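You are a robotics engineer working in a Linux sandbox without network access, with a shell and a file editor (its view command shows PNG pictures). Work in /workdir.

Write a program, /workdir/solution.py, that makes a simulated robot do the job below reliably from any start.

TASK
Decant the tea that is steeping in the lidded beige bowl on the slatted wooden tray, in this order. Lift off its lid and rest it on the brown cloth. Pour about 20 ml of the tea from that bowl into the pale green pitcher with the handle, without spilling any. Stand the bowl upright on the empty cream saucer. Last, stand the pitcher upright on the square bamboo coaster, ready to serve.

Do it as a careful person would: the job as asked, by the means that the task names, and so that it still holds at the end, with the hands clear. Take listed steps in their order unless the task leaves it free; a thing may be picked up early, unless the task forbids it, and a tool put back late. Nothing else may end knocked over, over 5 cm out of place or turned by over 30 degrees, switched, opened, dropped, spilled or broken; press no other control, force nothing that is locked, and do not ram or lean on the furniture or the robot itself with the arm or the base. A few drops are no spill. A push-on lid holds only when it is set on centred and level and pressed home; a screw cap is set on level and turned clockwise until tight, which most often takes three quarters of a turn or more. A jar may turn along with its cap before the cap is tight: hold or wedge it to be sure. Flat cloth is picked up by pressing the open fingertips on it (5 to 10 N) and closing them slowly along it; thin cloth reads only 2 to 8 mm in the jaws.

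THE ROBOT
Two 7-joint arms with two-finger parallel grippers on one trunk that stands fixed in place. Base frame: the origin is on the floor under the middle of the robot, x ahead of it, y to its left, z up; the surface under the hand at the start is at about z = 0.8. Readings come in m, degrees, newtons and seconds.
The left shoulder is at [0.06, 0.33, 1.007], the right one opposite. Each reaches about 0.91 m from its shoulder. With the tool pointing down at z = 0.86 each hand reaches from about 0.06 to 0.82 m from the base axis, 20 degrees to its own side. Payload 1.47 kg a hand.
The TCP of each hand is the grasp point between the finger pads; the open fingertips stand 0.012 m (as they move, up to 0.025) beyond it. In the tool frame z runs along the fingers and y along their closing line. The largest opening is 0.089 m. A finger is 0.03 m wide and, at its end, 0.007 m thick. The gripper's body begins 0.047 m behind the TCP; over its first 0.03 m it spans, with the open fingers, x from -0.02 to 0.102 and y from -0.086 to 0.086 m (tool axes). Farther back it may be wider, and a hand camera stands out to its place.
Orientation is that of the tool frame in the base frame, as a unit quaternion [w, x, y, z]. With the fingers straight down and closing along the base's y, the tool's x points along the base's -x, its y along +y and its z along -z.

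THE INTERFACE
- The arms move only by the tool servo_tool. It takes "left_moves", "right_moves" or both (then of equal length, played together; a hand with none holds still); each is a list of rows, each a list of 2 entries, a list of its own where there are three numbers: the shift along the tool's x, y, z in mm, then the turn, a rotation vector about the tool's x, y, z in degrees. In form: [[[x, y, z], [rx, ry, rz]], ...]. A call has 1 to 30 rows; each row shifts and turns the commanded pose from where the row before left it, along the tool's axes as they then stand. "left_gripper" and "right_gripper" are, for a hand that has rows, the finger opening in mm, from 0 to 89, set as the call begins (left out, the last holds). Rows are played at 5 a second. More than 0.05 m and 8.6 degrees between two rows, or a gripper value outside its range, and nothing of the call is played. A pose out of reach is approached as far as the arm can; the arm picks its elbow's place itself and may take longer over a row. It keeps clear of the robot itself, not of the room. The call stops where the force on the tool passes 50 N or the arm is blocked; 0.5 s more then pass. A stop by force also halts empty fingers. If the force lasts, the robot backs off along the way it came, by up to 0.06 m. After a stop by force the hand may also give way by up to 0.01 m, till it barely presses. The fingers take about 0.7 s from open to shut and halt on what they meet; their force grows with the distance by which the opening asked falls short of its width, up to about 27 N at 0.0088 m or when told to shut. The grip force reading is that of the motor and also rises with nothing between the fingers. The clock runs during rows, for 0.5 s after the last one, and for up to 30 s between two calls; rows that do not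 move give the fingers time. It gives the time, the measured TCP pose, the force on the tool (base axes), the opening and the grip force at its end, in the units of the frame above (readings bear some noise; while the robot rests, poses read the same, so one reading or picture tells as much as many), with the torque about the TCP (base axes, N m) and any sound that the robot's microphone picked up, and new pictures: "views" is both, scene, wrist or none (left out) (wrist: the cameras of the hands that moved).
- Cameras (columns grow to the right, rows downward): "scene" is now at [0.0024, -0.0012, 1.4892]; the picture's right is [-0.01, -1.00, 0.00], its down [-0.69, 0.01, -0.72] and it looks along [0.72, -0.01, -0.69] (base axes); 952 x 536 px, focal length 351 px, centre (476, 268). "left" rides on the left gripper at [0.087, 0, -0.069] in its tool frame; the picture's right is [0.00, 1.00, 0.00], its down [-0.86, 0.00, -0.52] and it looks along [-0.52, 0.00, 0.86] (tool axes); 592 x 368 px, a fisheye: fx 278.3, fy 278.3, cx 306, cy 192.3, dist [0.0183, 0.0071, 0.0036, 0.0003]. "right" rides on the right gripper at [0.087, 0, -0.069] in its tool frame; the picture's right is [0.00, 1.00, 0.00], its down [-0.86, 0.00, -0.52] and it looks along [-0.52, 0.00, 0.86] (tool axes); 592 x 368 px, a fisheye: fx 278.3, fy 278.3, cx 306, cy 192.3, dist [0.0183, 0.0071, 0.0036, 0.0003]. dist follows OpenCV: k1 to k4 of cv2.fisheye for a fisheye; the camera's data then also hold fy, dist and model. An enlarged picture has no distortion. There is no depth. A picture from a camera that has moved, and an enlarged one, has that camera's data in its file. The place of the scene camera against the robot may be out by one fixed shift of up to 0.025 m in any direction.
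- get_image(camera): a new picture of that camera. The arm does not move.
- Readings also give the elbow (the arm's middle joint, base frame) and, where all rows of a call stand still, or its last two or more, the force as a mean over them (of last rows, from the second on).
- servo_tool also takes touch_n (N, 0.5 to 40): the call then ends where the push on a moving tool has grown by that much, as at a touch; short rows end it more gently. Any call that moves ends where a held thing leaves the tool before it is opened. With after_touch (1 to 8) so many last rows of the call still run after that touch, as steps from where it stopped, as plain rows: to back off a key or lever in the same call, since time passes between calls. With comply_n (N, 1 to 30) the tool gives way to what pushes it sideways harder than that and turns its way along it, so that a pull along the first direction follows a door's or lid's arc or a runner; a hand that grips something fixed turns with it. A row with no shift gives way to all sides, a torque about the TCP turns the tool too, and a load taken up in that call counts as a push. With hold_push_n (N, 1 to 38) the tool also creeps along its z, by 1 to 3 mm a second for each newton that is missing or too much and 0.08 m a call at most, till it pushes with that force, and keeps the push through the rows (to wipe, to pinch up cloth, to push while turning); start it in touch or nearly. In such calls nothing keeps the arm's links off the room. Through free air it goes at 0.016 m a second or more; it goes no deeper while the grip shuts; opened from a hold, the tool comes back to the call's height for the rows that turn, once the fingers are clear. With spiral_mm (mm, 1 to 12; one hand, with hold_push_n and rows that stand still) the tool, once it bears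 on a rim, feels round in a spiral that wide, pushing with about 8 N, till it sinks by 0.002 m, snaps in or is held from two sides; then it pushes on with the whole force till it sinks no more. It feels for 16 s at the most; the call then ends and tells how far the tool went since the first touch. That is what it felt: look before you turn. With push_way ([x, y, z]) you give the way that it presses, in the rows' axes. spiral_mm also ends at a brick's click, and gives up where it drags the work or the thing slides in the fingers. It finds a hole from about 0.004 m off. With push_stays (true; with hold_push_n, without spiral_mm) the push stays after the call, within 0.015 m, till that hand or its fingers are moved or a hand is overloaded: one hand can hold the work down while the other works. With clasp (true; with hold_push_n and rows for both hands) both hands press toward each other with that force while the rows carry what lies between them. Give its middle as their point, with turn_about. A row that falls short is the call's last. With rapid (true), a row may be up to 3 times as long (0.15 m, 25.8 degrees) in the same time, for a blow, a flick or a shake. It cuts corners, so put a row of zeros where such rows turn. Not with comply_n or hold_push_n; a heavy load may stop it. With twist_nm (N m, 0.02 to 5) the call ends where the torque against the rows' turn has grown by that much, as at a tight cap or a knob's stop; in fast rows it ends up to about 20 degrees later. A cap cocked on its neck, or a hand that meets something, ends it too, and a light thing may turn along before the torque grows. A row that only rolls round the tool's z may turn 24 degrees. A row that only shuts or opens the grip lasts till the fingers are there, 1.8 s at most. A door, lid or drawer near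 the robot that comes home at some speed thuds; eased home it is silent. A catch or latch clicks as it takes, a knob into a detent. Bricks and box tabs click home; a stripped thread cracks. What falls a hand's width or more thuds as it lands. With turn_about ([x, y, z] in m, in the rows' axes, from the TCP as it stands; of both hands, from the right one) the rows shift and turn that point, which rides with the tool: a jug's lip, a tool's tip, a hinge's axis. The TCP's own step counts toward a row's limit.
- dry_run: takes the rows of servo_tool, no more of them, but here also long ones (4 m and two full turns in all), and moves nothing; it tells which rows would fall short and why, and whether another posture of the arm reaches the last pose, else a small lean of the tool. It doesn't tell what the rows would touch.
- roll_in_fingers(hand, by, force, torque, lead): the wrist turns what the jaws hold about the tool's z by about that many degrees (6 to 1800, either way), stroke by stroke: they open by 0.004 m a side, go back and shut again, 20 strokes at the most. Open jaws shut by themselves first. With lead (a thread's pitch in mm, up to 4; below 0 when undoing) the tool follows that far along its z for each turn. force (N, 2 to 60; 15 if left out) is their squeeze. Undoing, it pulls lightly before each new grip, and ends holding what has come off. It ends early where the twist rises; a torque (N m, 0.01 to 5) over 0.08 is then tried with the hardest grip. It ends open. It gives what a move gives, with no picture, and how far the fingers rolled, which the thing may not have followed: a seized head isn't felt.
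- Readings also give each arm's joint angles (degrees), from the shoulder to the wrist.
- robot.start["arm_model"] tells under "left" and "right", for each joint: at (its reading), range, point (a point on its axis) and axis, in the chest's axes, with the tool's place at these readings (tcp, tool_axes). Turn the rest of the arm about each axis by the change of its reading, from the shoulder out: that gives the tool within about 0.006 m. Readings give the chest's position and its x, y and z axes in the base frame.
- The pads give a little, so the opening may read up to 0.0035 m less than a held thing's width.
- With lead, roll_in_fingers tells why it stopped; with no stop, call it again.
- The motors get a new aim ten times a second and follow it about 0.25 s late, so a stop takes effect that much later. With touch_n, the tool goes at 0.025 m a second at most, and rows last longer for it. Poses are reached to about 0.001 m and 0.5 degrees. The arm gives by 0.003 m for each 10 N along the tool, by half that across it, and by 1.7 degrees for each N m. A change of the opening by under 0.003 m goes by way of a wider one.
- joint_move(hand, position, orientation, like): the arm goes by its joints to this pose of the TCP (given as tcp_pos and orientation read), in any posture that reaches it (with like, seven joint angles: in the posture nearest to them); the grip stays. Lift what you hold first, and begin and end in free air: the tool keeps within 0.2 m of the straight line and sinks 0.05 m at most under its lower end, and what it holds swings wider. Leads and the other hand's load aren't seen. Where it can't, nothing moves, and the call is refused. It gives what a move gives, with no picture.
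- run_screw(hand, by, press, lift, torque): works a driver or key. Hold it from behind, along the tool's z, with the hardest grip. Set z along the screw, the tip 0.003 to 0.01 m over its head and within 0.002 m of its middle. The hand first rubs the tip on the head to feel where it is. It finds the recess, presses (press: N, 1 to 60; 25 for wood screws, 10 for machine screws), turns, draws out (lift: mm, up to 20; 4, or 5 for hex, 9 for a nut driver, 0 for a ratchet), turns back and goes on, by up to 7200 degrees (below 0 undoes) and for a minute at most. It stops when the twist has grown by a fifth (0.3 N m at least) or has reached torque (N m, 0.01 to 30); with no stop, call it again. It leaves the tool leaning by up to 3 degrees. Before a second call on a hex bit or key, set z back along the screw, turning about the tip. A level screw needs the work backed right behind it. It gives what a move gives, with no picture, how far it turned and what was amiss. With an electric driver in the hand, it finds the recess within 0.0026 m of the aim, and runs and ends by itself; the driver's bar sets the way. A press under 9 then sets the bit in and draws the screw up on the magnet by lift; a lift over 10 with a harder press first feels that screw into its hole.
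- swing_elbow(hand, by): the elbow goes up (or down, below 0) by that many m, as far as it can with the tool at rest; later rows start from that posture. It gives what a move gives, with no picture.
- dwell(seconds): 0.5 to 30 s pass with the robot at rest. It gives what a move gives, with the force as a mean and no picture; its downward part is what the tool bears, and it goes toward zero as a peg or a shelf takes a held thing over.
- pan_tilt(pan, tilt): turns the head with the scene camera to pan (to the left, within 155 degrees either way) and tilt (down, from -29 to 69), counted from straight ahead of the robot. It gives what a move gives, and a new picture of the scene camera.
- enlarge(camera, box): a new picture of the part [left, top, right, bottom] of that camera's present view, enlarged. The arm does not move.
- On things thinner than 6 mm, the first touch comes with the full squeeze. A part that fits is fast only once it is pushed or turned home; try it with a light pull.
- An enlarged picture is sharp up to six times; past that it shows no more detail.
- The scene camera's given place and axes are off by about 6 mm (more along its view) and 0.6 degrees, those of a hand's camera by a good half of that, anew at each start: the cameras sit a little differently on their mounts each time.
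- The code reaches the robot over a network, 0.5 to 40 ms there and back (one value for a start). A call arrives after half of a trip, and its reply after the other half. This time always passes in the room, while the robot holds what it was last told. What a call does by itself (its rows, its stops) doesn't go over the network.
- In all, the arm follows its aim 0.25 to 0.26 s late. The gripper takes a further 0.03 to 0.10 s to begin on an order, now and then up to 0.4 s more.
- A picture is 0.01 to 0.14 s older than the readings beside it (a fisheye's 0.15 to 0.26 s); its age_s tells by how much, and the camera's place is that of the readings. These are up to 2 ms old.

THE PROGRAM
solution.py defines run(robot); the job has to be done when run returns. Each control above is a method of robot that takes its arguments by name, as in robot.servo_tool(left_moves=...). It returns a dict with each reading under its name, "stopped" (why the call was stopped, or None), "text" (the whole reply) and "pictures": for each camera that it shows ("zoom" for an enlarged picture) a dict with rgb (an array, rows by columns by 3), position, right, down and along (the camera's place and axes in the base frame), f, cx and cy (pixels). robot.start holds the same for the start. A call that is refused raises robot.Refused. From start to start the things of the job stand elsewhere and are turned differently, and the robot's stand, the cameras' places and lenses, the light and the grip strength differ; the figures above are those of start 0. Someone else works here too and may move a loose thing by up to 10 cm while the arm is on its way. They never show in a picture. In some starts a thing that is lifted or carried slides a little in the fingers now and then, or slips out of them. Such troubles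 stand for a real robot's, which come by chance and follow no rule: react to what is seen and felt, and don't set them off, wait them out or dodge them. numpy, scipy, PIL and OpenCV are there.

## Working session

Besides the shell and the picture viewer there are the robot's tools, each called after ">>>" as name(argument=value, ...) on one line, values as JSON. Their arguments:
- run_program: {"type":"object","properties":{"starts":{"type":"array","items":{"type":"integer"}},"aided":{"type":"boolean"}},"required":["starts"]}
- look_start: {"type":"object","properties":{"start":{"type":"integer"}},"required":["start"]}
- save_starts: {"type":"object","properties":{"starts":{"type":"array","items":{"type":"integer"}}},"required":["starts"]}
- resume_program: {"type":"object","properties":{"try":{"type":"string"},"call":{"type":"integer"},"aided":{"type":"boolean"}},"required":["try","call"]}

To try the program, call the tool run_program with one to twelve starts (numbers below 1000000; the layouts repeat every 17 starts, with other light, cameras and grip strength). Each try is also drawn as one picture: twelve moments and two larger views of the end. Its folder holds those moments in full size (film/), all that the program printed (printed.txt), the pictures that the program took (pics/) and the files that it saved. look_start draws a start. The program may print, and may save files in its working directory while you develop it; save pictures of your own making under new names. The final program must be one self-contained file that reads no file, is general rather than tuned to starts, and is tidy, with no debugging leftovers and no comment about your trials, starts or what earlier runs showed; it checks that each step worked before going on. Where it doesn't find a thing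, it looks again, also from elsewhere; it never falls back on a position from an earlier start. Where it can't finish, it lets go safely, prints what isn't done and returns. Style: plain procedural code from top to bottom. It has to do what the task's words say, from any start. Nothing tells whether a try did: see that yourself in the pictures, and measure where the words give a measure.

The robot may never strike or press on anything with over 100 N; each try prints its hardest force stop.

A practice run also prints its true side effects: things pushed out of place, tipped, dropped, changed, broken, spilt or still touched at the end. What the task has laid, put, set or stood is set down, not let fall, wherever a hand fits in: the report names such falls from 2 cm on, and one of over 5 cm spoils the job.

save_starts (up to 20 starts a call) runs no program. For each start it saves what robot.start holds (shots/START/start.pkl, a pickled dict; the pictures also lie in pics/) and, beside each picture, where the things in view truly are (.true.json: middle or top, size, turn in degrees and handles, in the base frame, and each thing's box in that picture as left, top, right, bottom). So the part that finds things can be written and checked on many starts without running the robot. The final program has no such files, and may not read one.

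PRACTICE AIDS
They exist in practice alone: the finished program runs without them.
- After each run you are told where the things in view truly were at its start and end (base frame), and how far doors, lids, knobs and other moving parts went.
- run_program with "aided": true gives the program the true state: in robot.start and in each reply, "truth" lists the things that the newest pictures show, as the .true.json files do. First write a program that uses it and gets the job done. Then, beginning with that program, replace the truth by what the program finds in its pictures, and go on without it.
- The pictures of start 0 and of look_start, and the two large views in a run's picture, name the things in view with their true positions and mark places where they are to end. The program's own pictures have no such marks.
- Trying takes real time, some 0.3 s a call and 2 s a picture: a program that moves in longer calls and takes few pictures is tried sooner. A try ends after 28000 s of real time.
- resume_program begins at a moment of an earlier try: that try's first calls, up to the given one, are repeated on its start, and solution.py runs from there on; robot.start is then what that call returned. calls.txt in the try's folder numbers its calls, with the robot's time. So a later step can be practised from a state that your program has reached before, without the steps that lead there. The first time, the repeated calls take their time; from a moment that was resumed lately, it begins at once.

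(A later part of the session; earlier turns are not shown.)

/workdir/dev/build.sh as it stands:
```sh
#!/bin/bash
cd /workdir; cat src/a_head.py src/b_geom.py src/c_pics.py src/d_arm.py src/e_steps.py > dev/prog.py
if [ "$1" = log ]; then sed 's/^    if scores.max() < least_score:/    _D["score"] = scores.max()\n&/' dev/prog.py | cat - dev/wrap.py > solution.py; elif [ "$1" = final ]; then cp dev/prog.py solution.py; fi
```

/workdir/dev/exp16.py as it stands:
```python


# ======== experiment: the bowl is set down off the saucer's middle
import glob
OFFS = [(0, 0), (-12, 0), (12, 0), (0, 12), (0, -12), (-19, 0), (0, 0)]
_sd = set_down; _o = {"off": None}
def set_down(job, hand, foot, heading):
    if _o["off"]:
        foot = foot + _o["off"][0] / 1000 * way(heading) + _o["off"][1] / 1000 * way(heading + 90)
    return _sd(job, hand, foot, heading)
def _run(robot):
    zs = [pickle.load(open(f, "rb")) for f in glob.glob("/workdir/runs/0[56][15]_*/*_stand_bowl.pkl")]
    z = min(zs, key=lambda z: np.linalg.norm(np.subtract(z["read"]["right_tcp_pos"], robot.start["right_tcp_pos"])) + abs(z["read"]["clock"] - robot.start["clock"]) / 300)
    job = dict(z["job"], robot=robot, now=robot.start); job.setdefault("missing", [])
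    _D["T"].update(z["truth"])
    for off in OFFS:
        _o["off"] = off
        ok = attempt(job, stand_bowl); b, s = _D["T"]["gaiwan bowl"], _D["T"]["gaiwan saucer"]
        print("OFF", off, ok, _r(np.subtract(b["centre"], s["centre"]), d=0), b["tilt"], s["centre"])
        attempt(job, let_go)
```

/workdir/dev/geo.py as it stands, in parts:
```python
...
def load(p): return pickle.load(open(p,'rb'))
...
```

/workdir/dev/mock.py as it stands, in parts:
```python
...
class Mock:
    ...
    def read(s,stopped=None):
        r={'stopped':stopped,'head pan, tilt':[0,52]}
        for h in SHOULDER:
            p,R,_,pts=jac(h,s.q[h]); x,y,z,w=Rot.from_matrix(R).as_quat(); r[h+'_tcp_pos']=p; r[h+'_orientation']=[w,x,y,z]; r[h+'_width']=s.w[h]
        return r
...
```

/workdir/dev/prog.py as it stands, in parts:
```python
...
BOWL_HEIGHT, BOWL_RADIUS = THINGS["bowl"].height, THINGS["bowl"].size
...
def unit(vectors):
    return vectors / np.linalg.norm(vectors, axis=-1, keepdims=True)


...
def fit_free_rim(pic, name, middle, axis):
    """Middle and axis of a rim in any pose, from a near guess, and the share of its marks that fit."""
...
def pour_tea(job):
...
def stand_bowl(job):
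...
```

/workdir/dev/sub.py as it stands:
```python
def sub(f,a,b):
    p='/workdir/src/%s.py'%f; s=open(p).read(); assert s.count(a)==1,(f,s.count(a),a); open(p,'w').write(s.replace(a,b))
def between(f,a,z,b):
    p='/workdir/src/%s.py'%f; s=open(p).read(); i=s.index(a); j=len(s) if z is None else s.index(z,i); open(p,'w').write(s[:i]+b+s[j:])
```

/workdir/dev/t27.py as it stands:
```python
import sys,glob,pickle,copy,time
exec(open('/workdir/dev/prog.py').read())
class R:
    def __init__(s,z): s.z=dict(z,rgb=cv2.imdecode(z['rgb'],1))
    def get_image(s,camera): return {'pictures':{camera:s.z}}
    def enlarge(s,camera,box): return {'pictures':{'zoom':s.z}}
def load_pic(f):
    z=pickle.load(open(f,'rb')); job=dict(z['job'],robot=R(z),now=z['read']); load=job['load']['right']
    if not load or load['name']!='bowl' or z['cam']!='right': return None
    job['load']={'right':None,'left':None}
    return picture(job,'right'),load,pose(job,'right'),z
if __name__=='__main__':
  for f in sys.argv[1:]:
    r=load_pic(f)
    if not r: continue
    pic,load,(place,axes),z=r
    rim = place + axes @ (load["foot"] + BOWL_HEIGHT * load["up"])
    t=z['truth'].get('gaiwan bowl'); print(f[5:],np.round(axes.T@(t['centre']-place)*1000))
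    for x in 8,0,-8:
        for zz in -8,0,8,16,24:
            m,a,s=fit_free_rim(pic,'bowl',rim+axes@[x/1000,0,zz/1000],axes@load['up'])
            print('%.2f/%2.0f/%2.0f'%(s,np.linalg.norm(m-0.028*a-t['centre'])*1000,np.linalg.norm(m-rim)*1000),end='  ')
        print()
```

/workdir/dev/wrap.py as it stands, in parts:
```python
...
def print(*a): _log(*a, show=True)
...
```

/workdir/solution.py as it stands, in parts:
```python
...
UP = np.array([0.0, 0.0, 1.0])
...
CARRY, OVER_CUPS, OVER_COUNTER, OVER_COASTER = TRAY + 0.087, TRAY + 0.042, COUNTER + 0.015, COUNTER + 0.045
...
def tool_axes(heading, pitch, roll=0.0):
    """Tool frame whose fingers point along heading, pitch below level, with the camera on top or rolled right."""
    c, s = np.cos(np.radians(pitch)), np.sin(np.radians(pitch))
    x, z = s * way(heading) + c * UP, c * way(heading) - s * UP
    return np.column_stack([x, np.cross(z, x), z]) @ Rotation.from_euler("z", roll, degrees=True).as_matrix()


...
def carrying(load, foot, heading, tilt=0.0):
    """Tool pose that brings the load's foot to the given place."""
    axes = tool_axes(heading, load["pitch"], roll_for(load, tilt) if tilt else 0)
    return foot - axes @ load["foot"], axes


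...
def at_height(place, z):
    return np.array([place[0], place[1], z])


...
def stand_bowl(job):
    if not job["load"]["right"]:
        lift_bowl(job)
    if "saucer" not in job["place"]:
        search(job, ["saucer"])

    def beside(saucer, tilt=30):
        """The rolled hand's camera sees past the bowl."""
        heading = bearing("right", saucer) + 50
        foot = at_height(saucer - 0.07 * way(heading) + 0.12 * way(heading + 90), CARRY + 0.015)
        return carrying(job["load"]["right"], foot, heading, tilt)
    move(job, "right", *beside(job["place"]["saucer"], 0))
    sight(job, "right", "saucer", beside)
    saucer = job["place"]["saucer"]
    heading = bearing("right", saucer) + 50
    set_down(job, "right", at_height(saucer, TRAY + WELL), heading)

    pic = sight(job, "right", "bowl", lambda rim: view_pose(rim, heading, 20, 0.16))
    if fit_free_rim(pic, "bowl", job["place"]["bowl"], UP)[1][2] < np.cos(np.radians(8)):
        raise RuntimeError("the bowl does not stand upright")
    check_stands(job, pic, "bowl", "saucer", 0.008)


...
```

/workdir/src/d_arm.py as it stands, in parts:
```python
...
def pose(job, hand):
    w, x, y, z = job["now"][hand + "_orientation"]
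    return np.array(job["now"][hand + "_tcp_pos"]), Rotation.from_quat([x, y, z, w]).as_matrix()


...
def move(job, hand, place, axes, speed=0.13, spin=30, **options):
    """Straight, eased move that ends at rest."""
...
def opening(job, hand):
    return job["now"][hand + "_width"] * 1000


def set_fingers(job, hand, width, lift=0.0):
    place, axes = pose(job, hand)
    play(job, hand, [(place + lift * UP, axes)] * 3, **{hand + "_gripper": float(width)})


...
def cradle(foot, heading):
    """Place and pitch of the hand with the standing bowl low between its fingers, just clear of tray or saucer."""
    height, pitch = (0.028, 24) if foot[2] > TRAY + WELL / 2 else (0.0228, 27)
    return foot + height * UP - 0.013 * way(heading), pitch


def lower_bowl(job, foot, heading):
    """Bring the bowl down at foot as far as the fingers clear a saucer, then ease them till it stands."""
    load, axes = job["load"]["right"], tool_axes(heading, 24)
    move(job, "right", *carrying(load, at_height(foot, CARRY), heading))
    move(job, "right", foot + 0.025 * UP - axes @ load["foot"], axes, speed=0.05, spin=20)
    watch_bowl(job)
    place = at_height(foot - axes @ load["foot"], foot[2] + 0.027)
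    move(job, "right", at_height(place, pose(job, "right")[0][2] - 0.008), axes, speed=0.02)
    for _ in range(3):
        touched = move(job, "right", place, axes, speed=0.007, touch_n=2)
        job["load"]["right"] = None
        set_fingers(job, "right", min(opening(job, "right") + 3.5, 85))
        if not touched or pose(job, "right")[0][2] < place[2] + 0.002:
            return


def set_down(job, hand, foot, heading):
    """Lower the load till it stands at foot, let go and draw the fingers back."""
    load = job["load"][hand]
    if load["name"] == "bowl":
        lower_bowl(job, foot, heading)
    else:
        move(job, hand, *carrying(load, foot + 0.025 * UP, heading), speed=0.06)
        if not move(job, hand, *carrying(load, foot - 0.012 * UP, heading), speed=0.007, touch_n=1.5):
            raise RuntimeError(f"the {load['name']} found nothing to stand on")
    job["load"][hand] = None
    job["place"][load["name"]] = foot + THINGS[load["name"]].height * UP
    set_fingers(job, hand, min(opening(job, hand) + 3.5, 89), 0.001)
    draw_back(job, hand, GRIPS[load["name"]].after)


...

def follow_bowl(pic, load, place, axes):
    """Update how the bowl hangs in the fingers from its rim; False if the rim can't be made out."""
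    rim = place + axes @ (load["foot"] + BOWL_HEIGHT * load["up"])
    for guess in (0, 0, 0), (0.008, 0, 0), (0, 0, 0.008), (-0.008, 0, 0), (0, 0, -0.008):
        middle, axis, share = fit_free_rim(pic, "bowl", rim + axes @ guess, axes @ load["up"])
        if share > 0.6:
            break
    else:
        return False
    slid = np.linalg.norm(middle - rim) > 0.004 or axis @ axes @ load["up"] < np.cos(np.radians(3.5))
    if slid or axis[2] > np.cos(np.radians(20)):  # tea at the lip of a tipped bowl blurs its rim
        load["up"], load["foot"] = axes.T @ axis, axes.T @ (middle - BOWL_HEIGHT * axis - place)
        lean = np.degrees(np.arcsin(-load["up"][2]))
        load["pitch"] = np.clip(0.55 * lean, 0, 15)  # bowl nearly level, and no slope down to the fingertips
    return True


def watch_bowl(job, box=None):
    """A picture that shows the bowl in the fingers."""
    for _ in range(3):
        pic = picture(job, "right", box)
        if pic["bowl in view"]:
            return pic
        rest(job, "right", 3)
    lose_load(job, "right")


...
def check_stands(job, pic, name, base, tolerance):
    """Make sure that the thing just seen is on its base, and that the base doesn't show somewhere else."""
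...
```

```bash
cd /workdir; cat > dev/t28.py <<'E'
import sys; sys.argv=sys.argv[:1]
exec(open('/workdir/dev/t27.py').read())
from itertools import product
from multiprocessing import Pool
hide=lambda *a:None
def one(f):
    try: r=load_pic(f)
    except Exception as e: return None
    if not r: return None
    pic,load,(place,axes),z=r
    t=z['truth'].get('gaiwan bowl')
    if t is None: return None
    rim = place + axes @ (load["foot"] + BOWL_HEIGHT * load["up"])
    out=[]
    for zz,x,l in product((0,8,-8,16,24),(0,-8,8),(0,.25,-.25)):
        m,a,s=fit_free_rim(pic,'bowl',rim+axes@[x/1000,0,zz/1000],unit(axes@(load['up']+[0,0,l])))
        out.append((s,np.linalg.norm(m-0.028*a-t['centre'])*1000,np.linalg.norm(m-rim)*1000,zz,x,l))
        if len(out)==1 and s>0.85 and out[0][1]<3: break
    return f,np.round(axes.T@(t['centre']-place)*1000),out
fs=sorted(glob.glob('runs/0[456]*/*pour_tea.pkl')+glob.glob('runs/0[456]*/*stand_bowl.pkl'))
with Pool(8) as p: res=[r for r in p.map(one,fs) if r]
pickle.dump(res,open('/tmp/t28.pk','wb'))
print(len(fs),len(res)); S=np.array([r[2][0][:2] for r in res]); print(np.percentile(S[S[:,1]<3,0],[0,.5,1,5,25,50]))
for f,q,o in res:
    if len(o)>1:
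        b=max(o); print(f[5:-4],q,'first %.2f/%.0f'%o[0][:2],'best %.2f/%.0f/%.0f'%b[:3],b[3:],'wrong max %.2f'%max([x[0] for x in o if x[1]>4]+[0]),'n good',sum(x[1]<3 and x[0]>.8 for x in o))
E
nproc; time python dev/t28.py | cut -c1-170 | head -90
```

```text
2
732 524
[0.61458333 0.625      0.63577778 0.68863636 0.78021978 0.83333333]
044_start60/14_pour_tea [10.  0. 10.] first 0.71/2 best 0.72/2/1 (-8, -8, -0.25) wrong max 0.44 n good 0
044_start60/15_pour_tea [ 9.  1. 10.] first 0.82/1 best 0.83/1/0 (8, -8, 0) wrong max 0.58 n good 22
044_start60/16_pour_tea [ 9.  0. 10.] first 0.83/2 best 0.84/2/0 (-8, 0, 0.25) wrong max 0.41 n good 44
044_start60/17_pour_tea [ 9. -0. 10.] first 0.79/2 best 0.82/2/0 (24, 0, 0.25) wrong max 0.49 n good 1
044_start60/18_pour_tea [ 9.  0. 10.] first 0.79/1 best 0.82/1/0 (-8, 0, 0.25) wrong max 0.58 n good 8
044_start60/19_pour_tea [ 9.  0. 10.] first 0.67/2 best 0.75/2/0 (24, 8, 0.25) wrong max 0.55 n good 0
044_start60/20_pour_tea [ 8. -0.  9.] first 0.73/2 best 0.78/2/0 (-8, 8, -0.25) wrong max 0.59 n good 0
044_start60/21_pour_tea [ 9. -0. 10.] first 0.74/2 best 0.76/2/0 (24, -8, 0.25) wrong max 0.54 n good 0
044_start60/22_pour_tea [9. 0. 9.] first 0.80/2 best 0.82/2/1 (16, 8, 0) wrong max 0.74 n good 22
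044_start60/24_pour_tea [ 9.  0. 10.] first 0.80/2 best 0.80/2/1 (0, -8, -0.25) wrong max 0.55 n good 0
044_start60/25_pour_tea [ 9.  0. 10.] first 0.75/1 best 0.81/1/1 (24, 0, 0.25) wrong max 0.55 n good 1
044_start60/26_pour_tea [ 8. -0. 10.] first 0.64/2 best 0.72/1/0 (8, 0, -0.25) wrong max 0.58 n good 0
044_start60/27_pour_tea [ 9.  0. 10.] first 0.73/3 best 0.76/3/0 (-8, -8, 0.25) wrong max 0.54 n good 0
044_start60/28_pour_tea [ 9. -1. 10.] first 0.70/2 best 0.75/2/1 (-8, 8, 0.25) wrong max 0.49 n good 0
044_start60/29_pour_tea [ 9.  0. 10.] first 0.82/2 best 0.82/2/1 (16, -8, -0.25) wrong max 0.58 n good 29
044_start61/14_pour_tea [9. 0. 9.] first 0.78/2 best 0.79/2/3 (-8, 0, 0) wrong max 0.45 n good 0
044_start61/20_pour_tea [9. 0. 9.] first 0.84/2 best 0.84/2/0 (-8, 0, 0.25) wrong max 0.45 n good 41
044_start61/21_pour_tea [ 9. -0.  9.] first 0.72/2 best 0.79/2/0 (24, -8, 0.25) wrong max 0.52 n good 0
044_start61/22_pour_tea [ 9. -0.  9.] first 0.73/2 best 0.77/2/1 (16, 0, -0.25) wrong max 0.63 n good 0
044_start61/23_pour_tea [9. 0. 9.] first 0.80/2 best 0.80/2/1 (8, 8, 0) wrong max 0.52 n good 31
044_start63/14_pour_tea [ 9. -0. 12.] first 0.84/1 best 0.85/1/2 (8, 0, 0) wrong max 0.47 n good 32
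044_start63/17_pour_tea [ 9. -0. 11.] first 0.84/1 best 0.87/1/1 (16, 0, -0.25) wrong max 0.48 n good 39
044_start63/20_pour_tea [ 9.  1. 12.] first 0.79/1 best 0.83/1/0 (24, -8, 0.25) wrong max 0.50 n good 30
044_start63/21_pour_tea [ 8.  0. 11.] first 0.77/1 best 0.80/1/0 (8, 0, -0.25) wrong max 0.46 n good 1
044_start69/14_pour_tea [ 9.  1. 11.] first 0.77/2 best 0.81/2/4 (-8, 0, 0) wrong max 0.45 n good 2
044_start69/16_pour_tea [ 9.  1. 12.] first 0.79/2 best 0.83/2/1 (-8, 0, 0) wrong max 0.54 n good 7
044_start69/17_pour_tea [10.  1. 12.] first 0.77/3 best 0.78/3/1 (24, 8, 0.25) wrong max 0.55 n good 0
044_start69/18_pour_tea [ 9.  0. 12.] first 0.77/2 best 0.77/2/0 (8, 8, 0) wrong max 0.73 n good 0
044_start69/19_pour_tea [ 9.  0. 12.] first 0.69/2 best 0.71/2/1 (-8, 0, 0.25) wrong max 0.00 n good 0
044_start69/20_pour_tea [10.  1. 12.] first 0.67/2 best 0.68/2/0 (0, 8, 0.25) wrong max 0.57 n good 0
044_start69/21_pour_tea [ 9.  0. 11.] first 0.68/2 best 0.75/2/0 (24, -8, -0.25) wrong max 0.00 n good 0
044_start69/22_pour_tea [ 9.  0. 12.] first 0.83/2 best 0.84/2/1 (-8, 0, 0.25) wrong max 0.68 n good 28
044_start69/23_stand_bowl [ 9.  1. 12.] first 0.76/2 best 0.80/2/0 (8, -8, 0.25) wrong max 0.57 n good 2
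044_start69/24_stand_bowl [ 8.  1. 12.] first 0.81/2 best 0.81/2/1 (-8, 8, -0.25) wrong max 0.56 n good 30
052_start210/20_pour_tea [8. 0. 8.] first 0.78/1 best 0.80/1/6 (0, 0, -0.25) wrong max 0.00 n good 6
052_start210/21_pour_tea [8. 0. 8.] first 0.75/1 best 0.81/2/1 (0, 8, 0.25) wrong max 0.56 n good 16
052_start210/22_pour_tea [ 8. -0.  7.] first 0.81/2 best 0.84/2/0 (8, -8, 0) wrong max 0.59 n good 32
052_start210/23_pour_tea [8. 1. 7.] first 0.80/1 best 0.89/1/0 (0, -8, 0.25) wrong max 0.58 n good 31
052_start210/24_pour_tea [8. 1. 8.] first 0.83/1 best 0.85/1/0 (8, -8, 0) wrong max 0.66 n good 36
052_start210/25_pour_tea [ 7. -0.  8.] first 0.79/1 best 0.81/1/1 (24, 0, -0.25) wrong max 0.64 n good 10
052_start210/26_pour_tea [ 8. -0.  7.] first 0.71/2 best 0.77/2/0 (24, 8, -0.25) wrong max 0.68 n good 0
052_start210/27_pour_tea [8. 0. 8.] first 0.77/1 best 0.81/1/0 (8, 0, -0.25) wrong max 0.72 n good 3
052_start210/28_pour_tea [8. 0. 8.] first 0.81/1 best 0.81/1/1 (0, 8, 0.25) wrong max 0.57 n good 17
052_start210/29_stand_bowl [7. 0. 8.] first 0.84/0 best 0.86/0/1 (16, -8, 0) wrong max 0.61 n good 40
052_start210/30_stand_bowl [ 7. -0.  8.] first 0.81/1 best 0.85/1/1 (-8, -8, -0.25) wrong max 0.60 n good 37
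052_start213/14_pour_tea [10.  1. 11.] first 0.74/1 best 0.75/1/3 (8, -8, 0.25) wrong max 0.50 n good 0
052_start213/15_pour_tea [10.  0. 11.] first 0.81/1 best 0.81/1/0 (16, -8, 0) wrong max 0.57 n good 20
052_start213/16_pour_tea [10.  1. 11.] first 0.84/0 best 0.86/0/1 (0, 8, -0.25) wrong max 0.66 n good 36
052_start213/18_pour_tea [10. -0. 11.] first 0.85/0 best 0.88/0/0 (-8, 0, -0.25) wrong max 0.61 n good 21
052_start213/19_pour_tea [ 9.  1. 11.] first 0.75/1 best 0.76/1/1 (-8, 0, 0.25) wrong max 0.60 n good 0
052_start213/20_pour_tea [10.  1. 11.] first 0.75/1 best 0.79/1/1 (-8, -8, 0) wrong max 0.59 n good 0
052_start213/21_pour_tea [ 9. -0. 10.] first 0.75/2 best 0.80/2/1 (24, -8, 0) wrong max 0.54 n good 0
052_start213/22_pour_tea [ 9.  1. 11.] first 0.79/1 best 0.79/1/1 (16, 8, 0.25) wrong max 0.56 n good 0
052_start213/25_pour_tea [ 9.  0. 11.] first 0.85/1 best 0.89/1/0 (8, -8, 0) wrong max 0.63 n good 20
052_start213/26_pour_tea [ 9.  0. 10.] first 0.74/2 best 0.83/2/1 (16, -8, 0.25) wrong max 0.60 n good 3
052_start213/27_pour_tea [10.  0. 10.] first 0.80/2 best 0.81/2/0 (0, 0, -0.25) wrong max 0.61 n good 1
052_start213/28_pour_tea [10.  1. 10.] first 0.74/2 best 0.75/2/0 (16, 0, 0.25) wrong max 0.51 n good 0
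052_start213/29_pour_tea [10.  0. 10.] first 0.80/1 best 0.80/1/1 (24, -8, 0.25) wrong max 0.57 n good 26
052_start214/16_pour_tea [9. 0. 9.] first 0.85/1 best 0.85/1/0 (0, 0, 0) wrong max 0.55 n good 25
052_start214/17_pour_tea [9. 1. 8.] first 0.84/1 best 0.88/1/1 (0, -8, 0) wrong max 0.56 n good 35
052_start214/20_pour_tea [8. 0. 8.] first 0.79/1 best 0.84/1/0 (16, 0, 0.25) wrong max 0.82 n good 26
052_start214/21_pour_tea [ 8. -0.  8.] first 0.80/2 best 0.84/1/1 (24, 8, 0) wrong max 0.51 n good 16
052_start214/22_pour_tea [ 9. -1.  8.] first 0.79/2 best 0.84/2/0 (-8, 0, -0.25) wrong max 0.57 n good 15
052_start214/23_pour_tea [9. 1. 9.] first 0.80/1 best 0.82/1/1 (8, -8, -0.25) wrong max 0.57 n good 31
052_start215/14_pour_tea [ 9.  0. 10.] first 0.72/1 best 0.75/1/3 (16, 8, 0) wrong max 0.42 n good 0
052_start215/16_pour_tea [ 8.  0. 10.] first 0.76/1 best 0.80/1/0 (16, 8, -0.25) wrong max 0.60 n good 0
052_start215/17_pour_tea [ 8. -0. 10.] first 0.78/1 best 0.80/1/0 (24, -8, 0.25) wrong max 0.61 n good 2
052_start215/18_pour_tea [ 9.  1. 10.] first 0.76/1 best 0.80/1/0 (16, -8, 0) wrong max 0.62 n good 0
052_start215/19_pour_tea [ 9.  0. 10.] first 0.79/2 best 0.83/2/1 (-8, 0, 0.25) wrong max 0.62 n good 12
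052_start215/20_pour_tea [ 8.  0. 10.] first 0.72/2 best 0.83/2/0 (-8, -8, 0.25) wrong max 0.59 n good 7
052_start215/21_pour_tea [ 9.  0. 10.] first 0.82/3 best 0.84/3/0 (8, 0, 0) wrong max 0.53 n good 0
052_start216/14_pour_tea [9. 1. 9.] first 0.79/1 best 0.82/1/2 (8, -8, 0) wrong max 0.39 n good 19
052_start216/20_pour_tea [ 9. -0.  9.] first 0.83/1 best 0.88/1/0 (0, -8, -0.25) wrong max 0.52 n good 44
052_start216/21_pour_tea [10. -0.  9.] first 0.80/1 best 0.83/1/0 (0, -8, -0.25) wrong max 0.44 n good 42
052_start216/22_pour_tea [10. -0.  9.] first 0.84/1 best 0.87/1/0 (0, 8, 0) wrong max 0.45 n good 40
052_start216/27_pour_tea [10. -0.  9.] first 0.82/1 best 0.86/1/1 (0, 8, 0.25) wrong max 0.00 n good 38
052_start216/28_pour_tea [10.  0.  9.] first 0.84/1 best 0.87/1/1 (0, 8, 0) wrong max 0.53 n good 35
052_start216/29_pour_tea [10.  0. 10.] first 0.83/1 best 0.86/1/1 (0, -8, 0.25) wrong max 0.41 n good 35
052_start217/18_pour_tea [ 9.  1. 10.] first 0.78/1 best 0.84/1/2 (8, 8, 0) wrong max 0.43 n good 6
052_start217/19_pour_tea [ 9. -0. 10.] first 0.81/1 best 0.81/1/1 (-8, 8, 0) wrong max 0.57 n good 34
052_start217/24_pour_tea [ 9.  0. 10.] first 0.79/1 best 0.80/1/1 (-8, 0, -0.25) wrong max 0.00 n good 0
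052_start217/25_pour_tea [9. 0. 9.] first 0.73/2 best 0.77/2/0 (8, 8, 0) wrong max 0.50 n good 0
052_start217/26_pour_tea [ 9. -0.  9.] first 0.81/2 best 0.83/2/1 (8, 0, -0.25) wrong max 0.59 n good 33
052_start217/31_pour_tea [9. 0. 9.] first 0.69/2 best 0.78/2/0 (16, -8, 0) wrong max 0.49 n good 0
052_start217/32_pour_tea [9. 1. 9.] first 0.74/2 best 0.79/2/1 (16, 0, 0) wrong max 0.51 n good 0
052_start217/33_pour_tea [9. 1. 9.] first 0.81/2 best 0.81/2/1 (0, 0, 0) wrong max 0.58 n good 36
052_start218/13_pour_tea [ 9. -0. 11.] first 0.74/1 best 0.74/1/3 (0, 8, -0.25) wrong max 0.43 n good 0
052_start218/17_pour_tea [ 9.  0. 11.] first 0.83/1 best 0.85/1/0 (0, 8, 0) wrong max 0.53 n good 39
real	4m10.730s
user	8m13.311s
sys	0m2.095s
```

```bash
cd /workdir; python - <<'E'
import pickle,numpy as np
res=pickle.load(open('/tmp/t28.pk','rb'))
for f,q,o in res:
    if o[0][0]<0.65 or o[0][1]>3.5:
        b=max(o); print(f[5:-4],q,'first %.2f/%.0f'%o[0][:2],'best %.2f/%.0f/%.0f'%b[:3],b[3:],'wrong %.2f'%max([x[0] for x in o if x[1]>4]+[0]),'good',sum(x[1]<3.5 and x[0]>.6 for x in o))
print(sum(max(o)[1]>4 for f,q,o in res))
E
```

```text
044_start60/26_pour_tea [ 8. -0. 10.] first 0.64/2 best 0.72/1/0 (8, 0, -0.25) wrong 0.58 good 34
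053_start225/15_pour_tea [10. -0.  9.] first 0.65/0 best 0.69/0/1 (0, 8, -0.25) wrong 0.42 good 34
053_start225/21_pour_tea [10.  0.  9.] first 0.62/0 best 0.72/0/2 (24, 8, -0.25) wrong 0.00 good 44
055_start210/26_stand_bowl [-89.  29.   7.] first 0.30/103 best 0.34/90/21 (-8, -8, 0.25) wrong 0.34 good 0
055_start210/27_stand_bowl [ -55. -131.  -66.] first 0.28/149 best 0.36/177/60 (24, -8, 0.25) wrong 0.36 good 0
055_start210/28_stand_bowl [ -55. -131.  -66.] first 0.26/150 best 0.39/175/57 (24, -8, 0) wrong 0.39 good 0
055_start210/29_stand_bowl [ -55. -131.  -66.] first 0.27/152 best 0.36/174/52 (24, -8, 0) wrong 0.36 good 0
055_start56/19_pour_tea [9. 0. 9.] first 0.63/2 best 0.68/2/1 (0, 0, -0.25) wrong 0.57 good 17
061_start4/22_pour_tea [-0.  1.  6.] first 0.62/1 best 0.68/1/0 (-8, 0, 0.25) wrong 0.49 good 30
061_start4/23_pour_tea [-0.  1.  5.] first 0.62/1 best 0.62/1/1 (0, 0, 0) wrong 0.41 good 4
061_start4/31_stand_bowl [-23.  -0.  41.] first 0.22/45 best 0.76/2/59 (24, -8, 0.25) wrong 0.52 good 1
061_start4/32_stand_bowl [-23.   0.  41.] first 0.19/54 best 0.54/11/47 (24, -8, 0.25) wrong 0.54 good 0
061_start4/33_stand_bowl [-22.  -1.  41.] first 0.26/52 best 0.80/2/58 (24, -8, 0.25) wrong 0.47 good 1
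061_start4/36_stand_bowl [-22.  -0.  41.] first 0.26/60 best 0.70/1/54 (24, -8, 0.25) wrong 0.51 good 2
061_start4/37_stand_bowl [-22.  -0.  41.] first 0.28/60 best 0.72/1/54 (16, 0, 0.25) wrong 0.48 good 2
061_start4/38_stand_bowl [-22.  -0.  41.] first 0.38/60 best 0.74/1/54 (24, -8, 0.25) wrong 0.45 good 1
061_start4/41_stand_bowl [-22.  -1.  47.] first 0.31/41 best 0.85/1/55 (16, -8, 0) wrong 0.53 good 6
061_start4/42_stand_bowl [-22.  -1.  47.] first 0.43/37 best 0.85/2/55 (16, -8, 0) wrong 0.48 good 6
061_start4/43_stand_bowl [-22.  -1.  47.] first 0.43/46 best 0.86/2/55 (24, -8, 0) wrong 0.49 good 4
061_start8/21_pour_tea [3. 3. 7.] first 0.61/1 best 0.68/1/1 (8, 0, 0.25) wrong 0.42 good 38
061_start8/23_stand_bowl [4. 3. 7.] first 0.64/1 best 0.71/2/1 (-8, -8, 0) wrong 0.52 good 33
062_start4/36_stand_bowl [ 7.  0. 22.] first 0.37/20 best 0.93/2/22 (24, 0, 0) wrong 0.46 good 21
062_start4/37_stand_bowl [ 6.  0. 22.] first 0.38/20 best 0.90/1/22 (8, 8, -0.25) wrong 0.47 good 20
062_start4/38_stand_bowl [ 6.  0. 22.] first 0.33/20 best 0.91/1/22 (16, 0, 0) wrong 0.43 good 20
5
```

```bash
cd /workdir; python - <<'E'
exec(open('/workdir/dev/sub.py').read())
between('d_arm','def follow_bowl(','def watch_bowl(','''def follow_bowl(pic, load, place, axes):
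    """Update how the bowl hangs in the fingers from its rim; False if no rim shows there."""
    rim, up = place + axes @ (load["foot"] + BOWL_HEIGHT * load["up"]), axes @ load["up"]

    def slid(middle, axis):
        return np.linalg.norm(middle - rim) > 0.004 or axis @ up < np.cos(np.radians(3.5))

    middle, axis, share = fit_free_rim(pic, "bowl", rim, up)
    if share < 0.45 or slid(middle, axis):
        fits = [fit_free_rim(pic, "bowl", rim + axes @ [x, 0, z], up)
                for x in (-0.008, 0, 0.008) for z in (-0.008, 0, 0.008, 0.016, 0.024)]
        middle, axis, share = max(fits, key=lambda fit: fit[2])
        if share < 0.57 or np.linalg.norm(middle - rim) > 0.035:
            return False
    if slid(middle, axis) or axis[2] > np.cos(np.radians(20)):  # tea at the lip of a tipped bowl blurs its rim
        load["up"], load["foot"] = axes.T @ axis, axes.T @ (middle - BOWL_HEIGHT * axis - place)
        lean = np.degrees(np.arcsin(-load["up"][2]))
        load["pitch"] = np.clip(0.55 * lean, 0, 15)  # bowl nearly level, and no slope down to the fingertips
    return True


''')
between('d_arm','def lower_bowl(','def set_down(','''def lower_bowl(job, foot, heading):
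    """Bring the bowl down at foot, then ease the fingers and sink them further till it stands free."""
    load, axes = job["load"]["right"], tool_axes(heading, 24)
    move(job, "right", *carrying(load, at_height(foot, CARRY), heading))
    move(job, "right", foot + 0.025 * UP - axes @ load["foot"], axes, speed=0.05, spin=20)
    watch_bowl(job)
    place = at_height(foot - axes @ load["foot"], foot[2] + 0.027)
    move(job, "right", at_height(place, pose(job, "right")[0][2] - 0.008), axes, speed=0.02)
    for _ in range(3):
        touched = move(job, "right", place, axes, speed=0.007, touch_n=2)
        job["load"]["right"] = None
        set_fingers(job, "right", min(opening(job, "right") + 3.5, 85))
        if not touched or pose(job, "right")[0][2] < place[2] + 0.002:
            return
        place = at_height(cradle(foot, heading)[0], place[2])  # room for a leaning bowl to right itself
''' + '\n\n')
sub('e_steps','check_stands(job, pic, "bowl", "saucer", 0.008)','check_stands(job, pic, "bowl", "saucer", 0.01)')
E
cat dev/sub.py; grep -n -B3 -A1 "^def watch_bowl\|^def set_down" src/d_arm.py
sed -i 's/^OFFS = .*/OFFS = [(0, 0)]/' dev/exp16.py; dev/build.sh log; cat dev/exp16.py >> solution.py
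for r in 061_start8 061_start6 061_start0 061_start10 061_start2; do t=$(grep -m1 "find saucer.*" <(awk '/===== stand_bowl/{f=1} f' runs/$r/log.txt) | cut -d' ' -f1); echo $r $t $(grep " $t s get_image" runs/$r/calls.txt); done
```

```text
def sub(f,a,b):
    p='/workdir/src/%s.py'%f; s=open(p).read(); assert s.count(a)==1,(f,s.count(a),a); open(p,'w').write(s.replace(a,b))
def between(f,a,z,b):
    p='/workdir/src/%s.py'%f; s=open(p).read(); i=s.index(a); j=len(s) if z is None else s.index(z,i); open(p,'w').write(s[:i]+b+s[j:])
170-        place = at_height(cradle(foot, heading)[0], place[2])  # room for a leaning bowl to right itself
171-
172-
173:def set_down(job, hand, foot, heading):
174-    """Lower the load till it stands at foot, let go and draw the fingers back."""
--
259-    return True
260-
261-
262:def watch_bowl(job, box=None):
263-    """A picture that shows the bowl in the fingers."""
061_start8 125.7 72 125.7 s get_image
061_start6 202.7 124 202.7 s get_image
061_start0 121.9 70 121.9 s get_image
061_start10 121.6 72 121.6 s get_image
061_start2 125.1
```

>>> resume_program(try="061_start4", call=78, aided=true)

```text
start 4: the program ran to its end; ended at 170 s after 21 calls; force stops 0; side effects: none; picture: runs/063_start4/film.png
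truly, at the start (base frame, m): gaiwan lid middle [0.674, -0.227, 0.909], turned -90.0 degrees; tea cloth middle [0.563, 0.232, 0.803]; gaiwan bowl middle [0.674, -0.227, 0.878], turned -90.0 degrees; tea pitcher middle [0.291, 0.133, 0.837], turned -107.0 degrees; gaiwan saucer middle [0.756, -0.203, 0.857], turned -90.0 degrees; bamboo coaster middle [0.426, -0.178, 0.804], turned 30.0 degrees; tea cup middle [0.61, -0.055, 0.866], turned -90.0 degrees
truly, at the end (base frame, m): gaiwan lid middle [0.563, 0.234, 0.816], turned -53.0 degrees; tea cloth middle [0.563, 0.232, 0.803]; gaiwan bowl middle [0.756, -0.202, 0.882], turned -93.0 degrees; tea pitcher middle [0.291, 0.133, 0.837], turned -107.0 degrees; gaiwan saucer middle [0.756, -0.203, 0.857], turned -90.0 degrees; bamboo coaster middle [0.426, -0.178, 0.804], turned 30.0 degrees; fifth tassel lock middle [0.568, -0.241, 0.857], turned to -0.6 degrees (shut -80.0, open 80.0); fourth tassel lock middle [0.568, -0.237, 0.858], turned to -0.6 degrees (shut -80.0, open 80.0); third tassel lock middle [0.568, -0.232, 0.858], turned to -0.6 degrees (shut -80.0, open 80.0); second tassel lock middle [0.569, -0.228, 0.858], turned to -0.6 degrees (shut -80.0, open 80.0); tassel middle [0.595, -0.239, 0.858], turned to 0.3 degrees (shut -70.0, open 70.0); first tassel lock middle [0.569, -0.223, 0.857], turned to -0.5 degrees (shut -80.0, open 80.0); fifth tassel lock tip middle [0.538, -0.241, 0.841], turned to -0.0 degrees (shut -80.0, open 80.0); fourth tassel lock tip middle [0.538, -0.234, 0.842], turned to -0.1 degrees (shut -80.0, open 80.0); tea scale tare button middle [0.502, 0.465, 0.819], slid to -0.0 (shut 0.0, open 0.002); third tassel lock tip middle [0.536, -0.226, 0.842], turned to 0.3 degrees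 (shut -80.0, open 80.0)
truly, parts that move: tassel turns from -70 (shut) to 70 (open) degrees: 0.1 at the start, 0.1 to 0.3 on the way, 0.3 at the end; first charm coin turns from -25 (shut) to 25 (open) degrees: -0 at the start, -0 to -0 on the way, -0 at the end; second charm coin turns from -25 (shut) to 25 (open) degrees: -0 at the start, -0 to -0 on the way, -0 at the end; second tassel lock turns from -80 (shut) to 80 (open) degrees: -0.3 at the start, -0.6 to -0.3 on the way, -0.6 at the end; first tassel lock turns from -80 (shut) to 80 (open) degrees: -0.3 at the start, -0.5 to -0.3 on the way, -0.5 at the end; third tassel lock turns from -80 (shut) to 80 (open) degrees: -0.3 at the start, -0.6 to -0.3 on the way, -0.6 at the end; fourth charm coin turns from -25 (shut) to 25 (open) degrees: 0 at the start, 0 to 0 on the way, 0 at the end; fifth charm coin turns from -25 (shut) to 25 (open) degrees: -0 at the start, -0 to -0 on the way, -0 at the end
153 MOVED bowl [0.758, -0.198, 0.885] [0.756, -0.202, 0.882] 0
161 OFF (0, 0) True [0.0, 1.0, 25.0] 0 [0.756, -0.203, 0.857]
```

>>> resume_program(try="061_start8", call=72, aided=true)

```text
start 8: the program ran to its end; ended at 164 s after 21 calls; force stops 0; side effects: none; picture: runs/064_start8/film.png
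truly, at the start (base frame, m): gaiwan lid middle [0.724, -0.227, 0.909], turned -90.0 degrees; tea cloth middle [0.613, 0.232, 0.803]; gaiwan bowl middle [0.724, -0.227, 0.878], turned -90.0 degrees; tea pitcher middle [0.34, -0.031, 0.837], turned 138.0 degrees; gaiwan saucer middle [0.806, -0.203, 0.857], turned -90.0 degrees; bamboo coaster middle [0.438, -0.292, 0.804], turned 92.0 degrees; third tassel lock tip middle [0.586, -0.226, 0.842], turned to 0.1 degrees (shut -80.0, open 80.0); fifth tassel lock tip middle [0.588, -0.241, 0.84], turned to 0.0 degrees (shut -80.0, open 80.0); fourth tassel lock tip middle [0.588, -0.234, 0.842], turned to 0.0 degrees (shut -80.0, open 80.0); second tassel lock tip middle [0.587, -0.219, 0.843], turned to 0.1 degrees (shut -80.0, open 80.0); first tassel lock tip middle [0.585, -0.211, 0.841], turned to 1.1 degrees (shut -80.0, open 80.0); fourth tassel lock middle [0.618, -0.237, 0.858], turned to -0.1 degrees (shut -80.0, open 80.0); fifth tassel lock middle [0.618, -0.241, 0.857], turned to -0.1 degrees (shut -80.0, open 80.0); third tassel lock middle [0.618, -0.232, 0.858], turned to -0.1 degrees (shut -80.0, open 80.0); first tassel lock middle [0.619, -0.223, 0.857], turned to -0.1 degrees (shut -80.0, open 80.0); tassel middle [0.645, -0.239, 0.858], turned to 0.0 degrees (shut -70.0, open 70.0)
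truly, at the end (base frame, m): gaiwan lid middle [0.614, 0.233, 0.816], turned -53.0 degrees; tea cloth middle [0.613, 0.232, 0.803]; gaiwan bowl middle [0.805, -0.202, 0.882], turned -99.0 degrees; tea pitcher middle [0.34, -0.031, 0.837], turned 138.0 degrees; gaiwan saucer middle [0.806, -0.202, 0.857], turned -88.0 degrees; bamboo coaster middle [0.438, -0.292, 0.804], turned 92.0 degrees; fifth tassel lock middle [0.618, -0.241, 0.857], turned to -0.6 degrees (shut -80.0, open 80.0); fourth tassel lock middle [0.618, -0.237, 0.858], turned to -0.6 degrees (shut -80.0, open 80.0); third tassel lock middle [0.618, -0.232, 0.858], turned to -0.6 degrees (shut -80.0, open 80.0); tea scale tare button middle [0.552, 0.465, 0.819], slid to -0.0 (shut 0.0, open 0.002); fifth tassel lock tip middle [0.588, -0.241, 0.841], turned to -0.0 degrees (shut -80.0, open 80.0); fourth tassel lock tip middle [0.588, -0.234, 0.842], turned to -0.1 degrees (shut -80.0, open 80.0); first tassel lock middle [0.619, -0.223, 0.857], turned to -0.5 degrees (shut -80.0, open 80.0); third tassel lock tip middle [0.586, -0.226, 0.842], turned to 0.3 degrees (shut -80.0, open 80.0); tassel middle [0.645, -0.239, 0.858], turned to 0.3 degrees (shut -70.0, open 70.0); second tassel lock tip middle [0.587, -0.219, 0.843], turned to 0.3 degrees (shut -80.0, open 80.0)
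truly, parts that move: third tassel lock tip turns from -80 (shut) to 80 (open) degrees: 0.1 at the start, 0.1 to 0.3 on the way, 0.3 at the end; fifth tassel lock tip turns from -80 (shut) to 80 (open) degrees: 0 at the start, 0 to 0 on the way, -0 at the end; fourth tassel lock tip turns from -80 (shut) to 80 (open) degrees: 0 at the start, -0.1 to 0 on the way, -0.1 at the end; second tassel lock tip turns from -80 (shut) to 80 (open) degrees: 0.1 at the start, 0.1 to 0.3 on the way, 0.3 at the end; first tassel lock tip turns from -80 (shut) to 80 (open) degrees: 1.1 at the start, 1.1 to 1.5 on the way, 1.5 at the end; fourth tassel lock turns from -80 (shut) to 80 (open) degrees: -0.1 at the start, -0.6 to -0.1 on the way, -0.6 at the end; fifth tassel lock turns from -80 (shut) to 80 (open) degrees: -0.1 at the start, -0.6 to -0.1 on the way, -0.6 at the end; third tassel lock turns from -80 (shut) to 80 (open) degrees: -0.1 at the start, -0.6 to -0.1 on the way, -0.6 at the end
146 MOVED bowl [0.807, -0.195, 0.886] [0.805, -0.202, 0.882] 0
154 OFF (0, 0) True [-1.0, 0.0, 25.0] 0 [0.806, -0.202, 0.857]
```

>>> resume_program(try="061_start6", call=124, aided=true)

```text
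start 6: the program ran to its end; ended at 242 s after 23 calls; force stops 0; side effects: spilled 1 ml, and the words allow no drop; picture: runs/065_start6/film.png
truly, at the start (base frame, m): gaiwan lid middle [0.675, -0.076, 0.909], turned -90.0 degrees; tea cloth middle [0.563, 0.382, 0.803]; gaiwan bowl middle [0.674, -0.076, 0.878], turned -90.0 degrees; tea pitcher middle [0.267, -0.052, 0.837], turned -176.0 degrees; gaiwan saucer middle [0.78, -0.053, 0.857], turned -6.0 degrees; bamboo coaster middle [0.272, -0.198, 0.804], turned -57.0 degrees; third tassel lock tip middle [0.536, -0.076, 0.842], turned to 0.1 degrees (shut -80.0, open 80.0); fifth tassel lock tip middle [0.538, -0.091, 0.84], turned to 0.0 degrees (shut -80.0, open 80.0); fourth tassel lock tip middle [0.539, -0.083, 0.842], turned to 0.0 degrees (shut -80.0, open 80.0); second tassel lock tip middle [0.537, -0.069, 0.843], turned to 0.1 degrees (shut -80.0, open 80.0); fourth tassel lock middle [0.568, -0.087, 0.858], turned to -0.1 degrees (shut -80.0, open 80.0); fifth tassel lock middle [0.568, -0.091, 0.857], turned to -0.1 degrees (shut -80.0, open 80.0); first tassel lock tip middle [0.535, -0.061, 0.841], turned to 1.1 degrees (shut -80.0, open 80.0); third tassel lock middle [0.568, -0.082, 0.858], turned to -0.1 degrees (shut -80.0, open 80.0); first tassel lock middle [0.569, -0.073, 0.857], turned to -0.1 degrees (shut -80.0, open 80.0); tassel middle [0.595, -0.089, 0.858], turned to 0.0 degrees (shut -70.0, open 70.0)
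truly, at the end (base frame, m): gaiwan lid middle [0.561, 0.382, 0.816], turned -82.0 degrees; tea cloth middle [0.563, 0.383, 0.803]; gaiwan bowl middle [0.778, -0.053, 0.882], turned -93.0 degrees; tea pitcher middle [0.267, -0.052, 0.837], turned -176.0 degrees; gaiwan saucer middle [0.779, -0.051, 0.857], turned 0.0 degrees; bamboo coaster middle [0.272, -0.198, 0.804], turned -57.0 degrees; filigree pendant middle [0.543, -0.426, 0.801], turned -52.0 degrees; yellow paper sheet middle [0.585, -0.42, 0.8]; burgundy satin cord middle [0.592, -0.428, 0.802]
truly, parts that move: third tassel lock tip turns from -80 (shut) to 80 (open) degrees: 0.1 at the start, 0.1 to 0.2 on the way, 0.2 at the end; fifth tassel lock tip turns from -80 (shut) to 80 (open) degrees: 0 at the start, 0 to 0 on the way, -0 at the end; fourth tassel lock tip turns from -80 (shut) to 80 (open) degrees: 0 at the start, 0 to 0 on the way, -0 at the end; second tassel lock tip turns from -80 (shut) to 80 (open) degrees: 0.1 at the start, 0.1 to 0.2 on the way, 0.2 at the end; fourth tassel lock turns from -80 (shut) to 80 (open) degrees: -0.1 at the start, -0.2 to -0.1 on the way, -0.2 at the end; fifth tassel lock turns from -80 (shut) to 80 (open) degrees: -0.1 at the start, -0.4 to -0.1 on the way, -0.4 at the end; first tassel lock tip turns from -80 (shut) to 80 (open) degrees: 1.1 at the start, 1.1 to 1.2 on the way, 1.2 at the end; third tassel lock turns from -80 (shut) to 80 (open) degrees: -0.1 at the start, -0.2 to -0.1 on the way, -0.2 at the end
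222 MOVED bowl [0.779, -0.049, 0.885] [0.778, -0.053, 0.882] 0
232 OFF (0, 0) True [-1.0, -2.0, 25.0] 0 [0.779, -0.051, 0.857]
```

>>> resume_program(try="061_start0", call=70, aided=true)

```text
start 0: the program ran to its end; ended at 159 s after 21 calls; force stops 0; side effects: none; picture: runs/066_start0/film.png
truly, at the start (base frame, m): gaiwan lid middle [0.674, -0.177, 0.909], turned -90.0 degrees; tea cloth middle [0.563, 0.282, 0.803]; gaiwan bowl middle [0.674, -0.177, 0.878], turned -90.0 degrees; tea pitcher middle [0.37, -0.004, 0.837], turned 112.0 degrees; gaiwan saucer middle [0.756, -0.153, 0.857], turned -90.0 degrees; bamboo coaster middle [0.407, -0.232, 0.804], turned 33.0 degrees; tea cup middle [0.61, -0.005, 0.866], turned -90.0 degrees; third tassel lock tip middle [0.536, -0.176, 0.842], turned to 0.1 degrees (shut -80.0, open 80.0); second tassel lock tip middle [0.537, -0.169, 0.843], turned to 0.1 degrees (shut -80.0, open 80.0); fourth tassel lock tip middle [0.538, -0.184, 0.842], turned to 0.0 degrees (shut -80.0, open 80.0); fifth tassel lock tip middle [0.538, -0.191, 0.84], turned to 0.0 degrees (shut -80.0, open 80.0); first tassel lock tip middle [0.535, -0.161, 0.841], turned to 1.1 degrees (shut -80.0, open 80.0); fourth tassel lock middle [0.568, -0.187, 0.858], turned to -0.1 degrees (shut -80.0, open 80.0); third tassel lock middle [0.568, -0.182, 0.858], turned to -0.1 degrees (shut -80.0, open 80.0); fifth tassel lock middle [0.568, -0.191, 0.857], turned to -0.1 degrees (shut -80.0, open 80.0); second tassel lock middle [0.569, -0.178, 0.858], turned to -0.1 degrees (shut -80.0, open 80.0)
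truly, at the end (base frame, m): gaiwan lid middle [0.564, 0.286, 0.816], turned -53.0 degrees; tea cloth middle [0.563, 0.282, 0.803]; gaiwan bowl middle [0.759, -0.152, 0.882], turned -97.0 degrees; tea pitcher middle [0.37, -0.004, 0.837], turned 112.0 degrees; gaiwan saucer middle [0.757, -0.153, 0.857], turned -91.0 degrees; bamboo coaster middle [0.407, -0.232, 0.804], turned 33.0 degrees; fifth tassel lock middle [0.568, -0.191, 0.857], turned to -0.6 degrees (shut -80.0, open 80.0); fourth tassel lock middle [0.568, -0.187, 0.858], turned to -0.7 degrees (shut -80.0, open 80.0); third tassel lock middle [0.568, -0.182, 0.858], turned to -0.6 degrees (shut -80.0, open 80.0); tea scale tare button middle [0.502, 0.515, 0.819], slid to -0.0 (shut 0.0, open 0.002); second tassel lock middle [0.569, -0.178, 0.858], turned to -0.6 degrees (shut -80.0, open 80.0); tassel middle [0.595, -0.189, 0.858], turned to 0.4 degrees (shut -70.0, open 70.0); first tassel lock middle [0.569, -0.173, 0.857], turned to -0.6 degrees (shut -80.0, open 80.0); fifth tassel lock tip middle [0.538, -0.191, 0.841], turned to -0.0 degrees (shut -80.0, open 80.0); fourth tassel lock tip middle [0.538, -0.184, 0.842], turned to -0.1 degrees (shut -80.0, open 80.0); tea spoon middle [0.56, 0.43, 0.807], turned -4.0 degrees
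truly, parts that move: third tassel lock tip turns from -80 (shut) to 80 (open) degrees: 0.1 at the start, 0.1 to 0.3 on the way, 0.3 at the end; second tassel lock tip turns from -80 (shut) to 80 (open) degrees: 0.1 at the start, 0.1 to 0.2 on the way, 0.2 at the end; fourth tassel lock tip turns from -80 (shut) to 80 (open) degrees: 0 at the start, -0.1 to 0 on the way, -0.1 at the end; fifth tassel lock tip turns from -80 (shut) to 80 (open) degrees: 0 at the start, 0 to 0 on the way, -0 at the end; first tassel lock tip turns from -80 (shut) to 80 (open) degrees: 1.1 at the start, 1.1 to 1.2 on the way, 1.2 at the end; fourth tassel lock turns from -80 (shut) to 80 (open) degrees: -0.1 at the start, -0.7 to -0.1 on the way, -0.7 at the end; third tassel lock turns from -80 (shut) to 80 (open) degrees: -0.1 at the start, -0.6 to -0.1 on the way, -0.6 at the end; fifth tassel lock turns from -80 (shut) to 80 (open) degrees: -0.1 at the start, -0.6 to -0.1 on the way, -0.6 at the end
150 OFF (0, 0) True [2.0, 1.0, 25.0] 0 [0.757, -0.153, 0.857]
```

```bash
cd /workdir; dev/build.sh final; cp solution.py dev/final_067.py; cp -r src dev/src_067; awk 'length>120' solution.py; python -m pyflakes solution.py 2>&1 | head; python - <<'E'
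import ast,re
s=open('/workdir/solution.py').read(); t=ast.parse(s)
names=[n.name for n in t.body if isinstance(n,ast.FunctionDef)]+[x.id for n in t.body if isinstance(n,ast.Assign) for x in ast.walk(n.targets[0]) if isinstance(x,ast.Name)]
print([n for n in names if len(re.findall(r'\b'+n+r'\b',s))<2]); print(len(s.splitlines()))
print(re.findall(r'open\(|pickle|truth|_log',s))
E
```

```text
python3.13: No module named pyflakes
['run']
1054
[]
```

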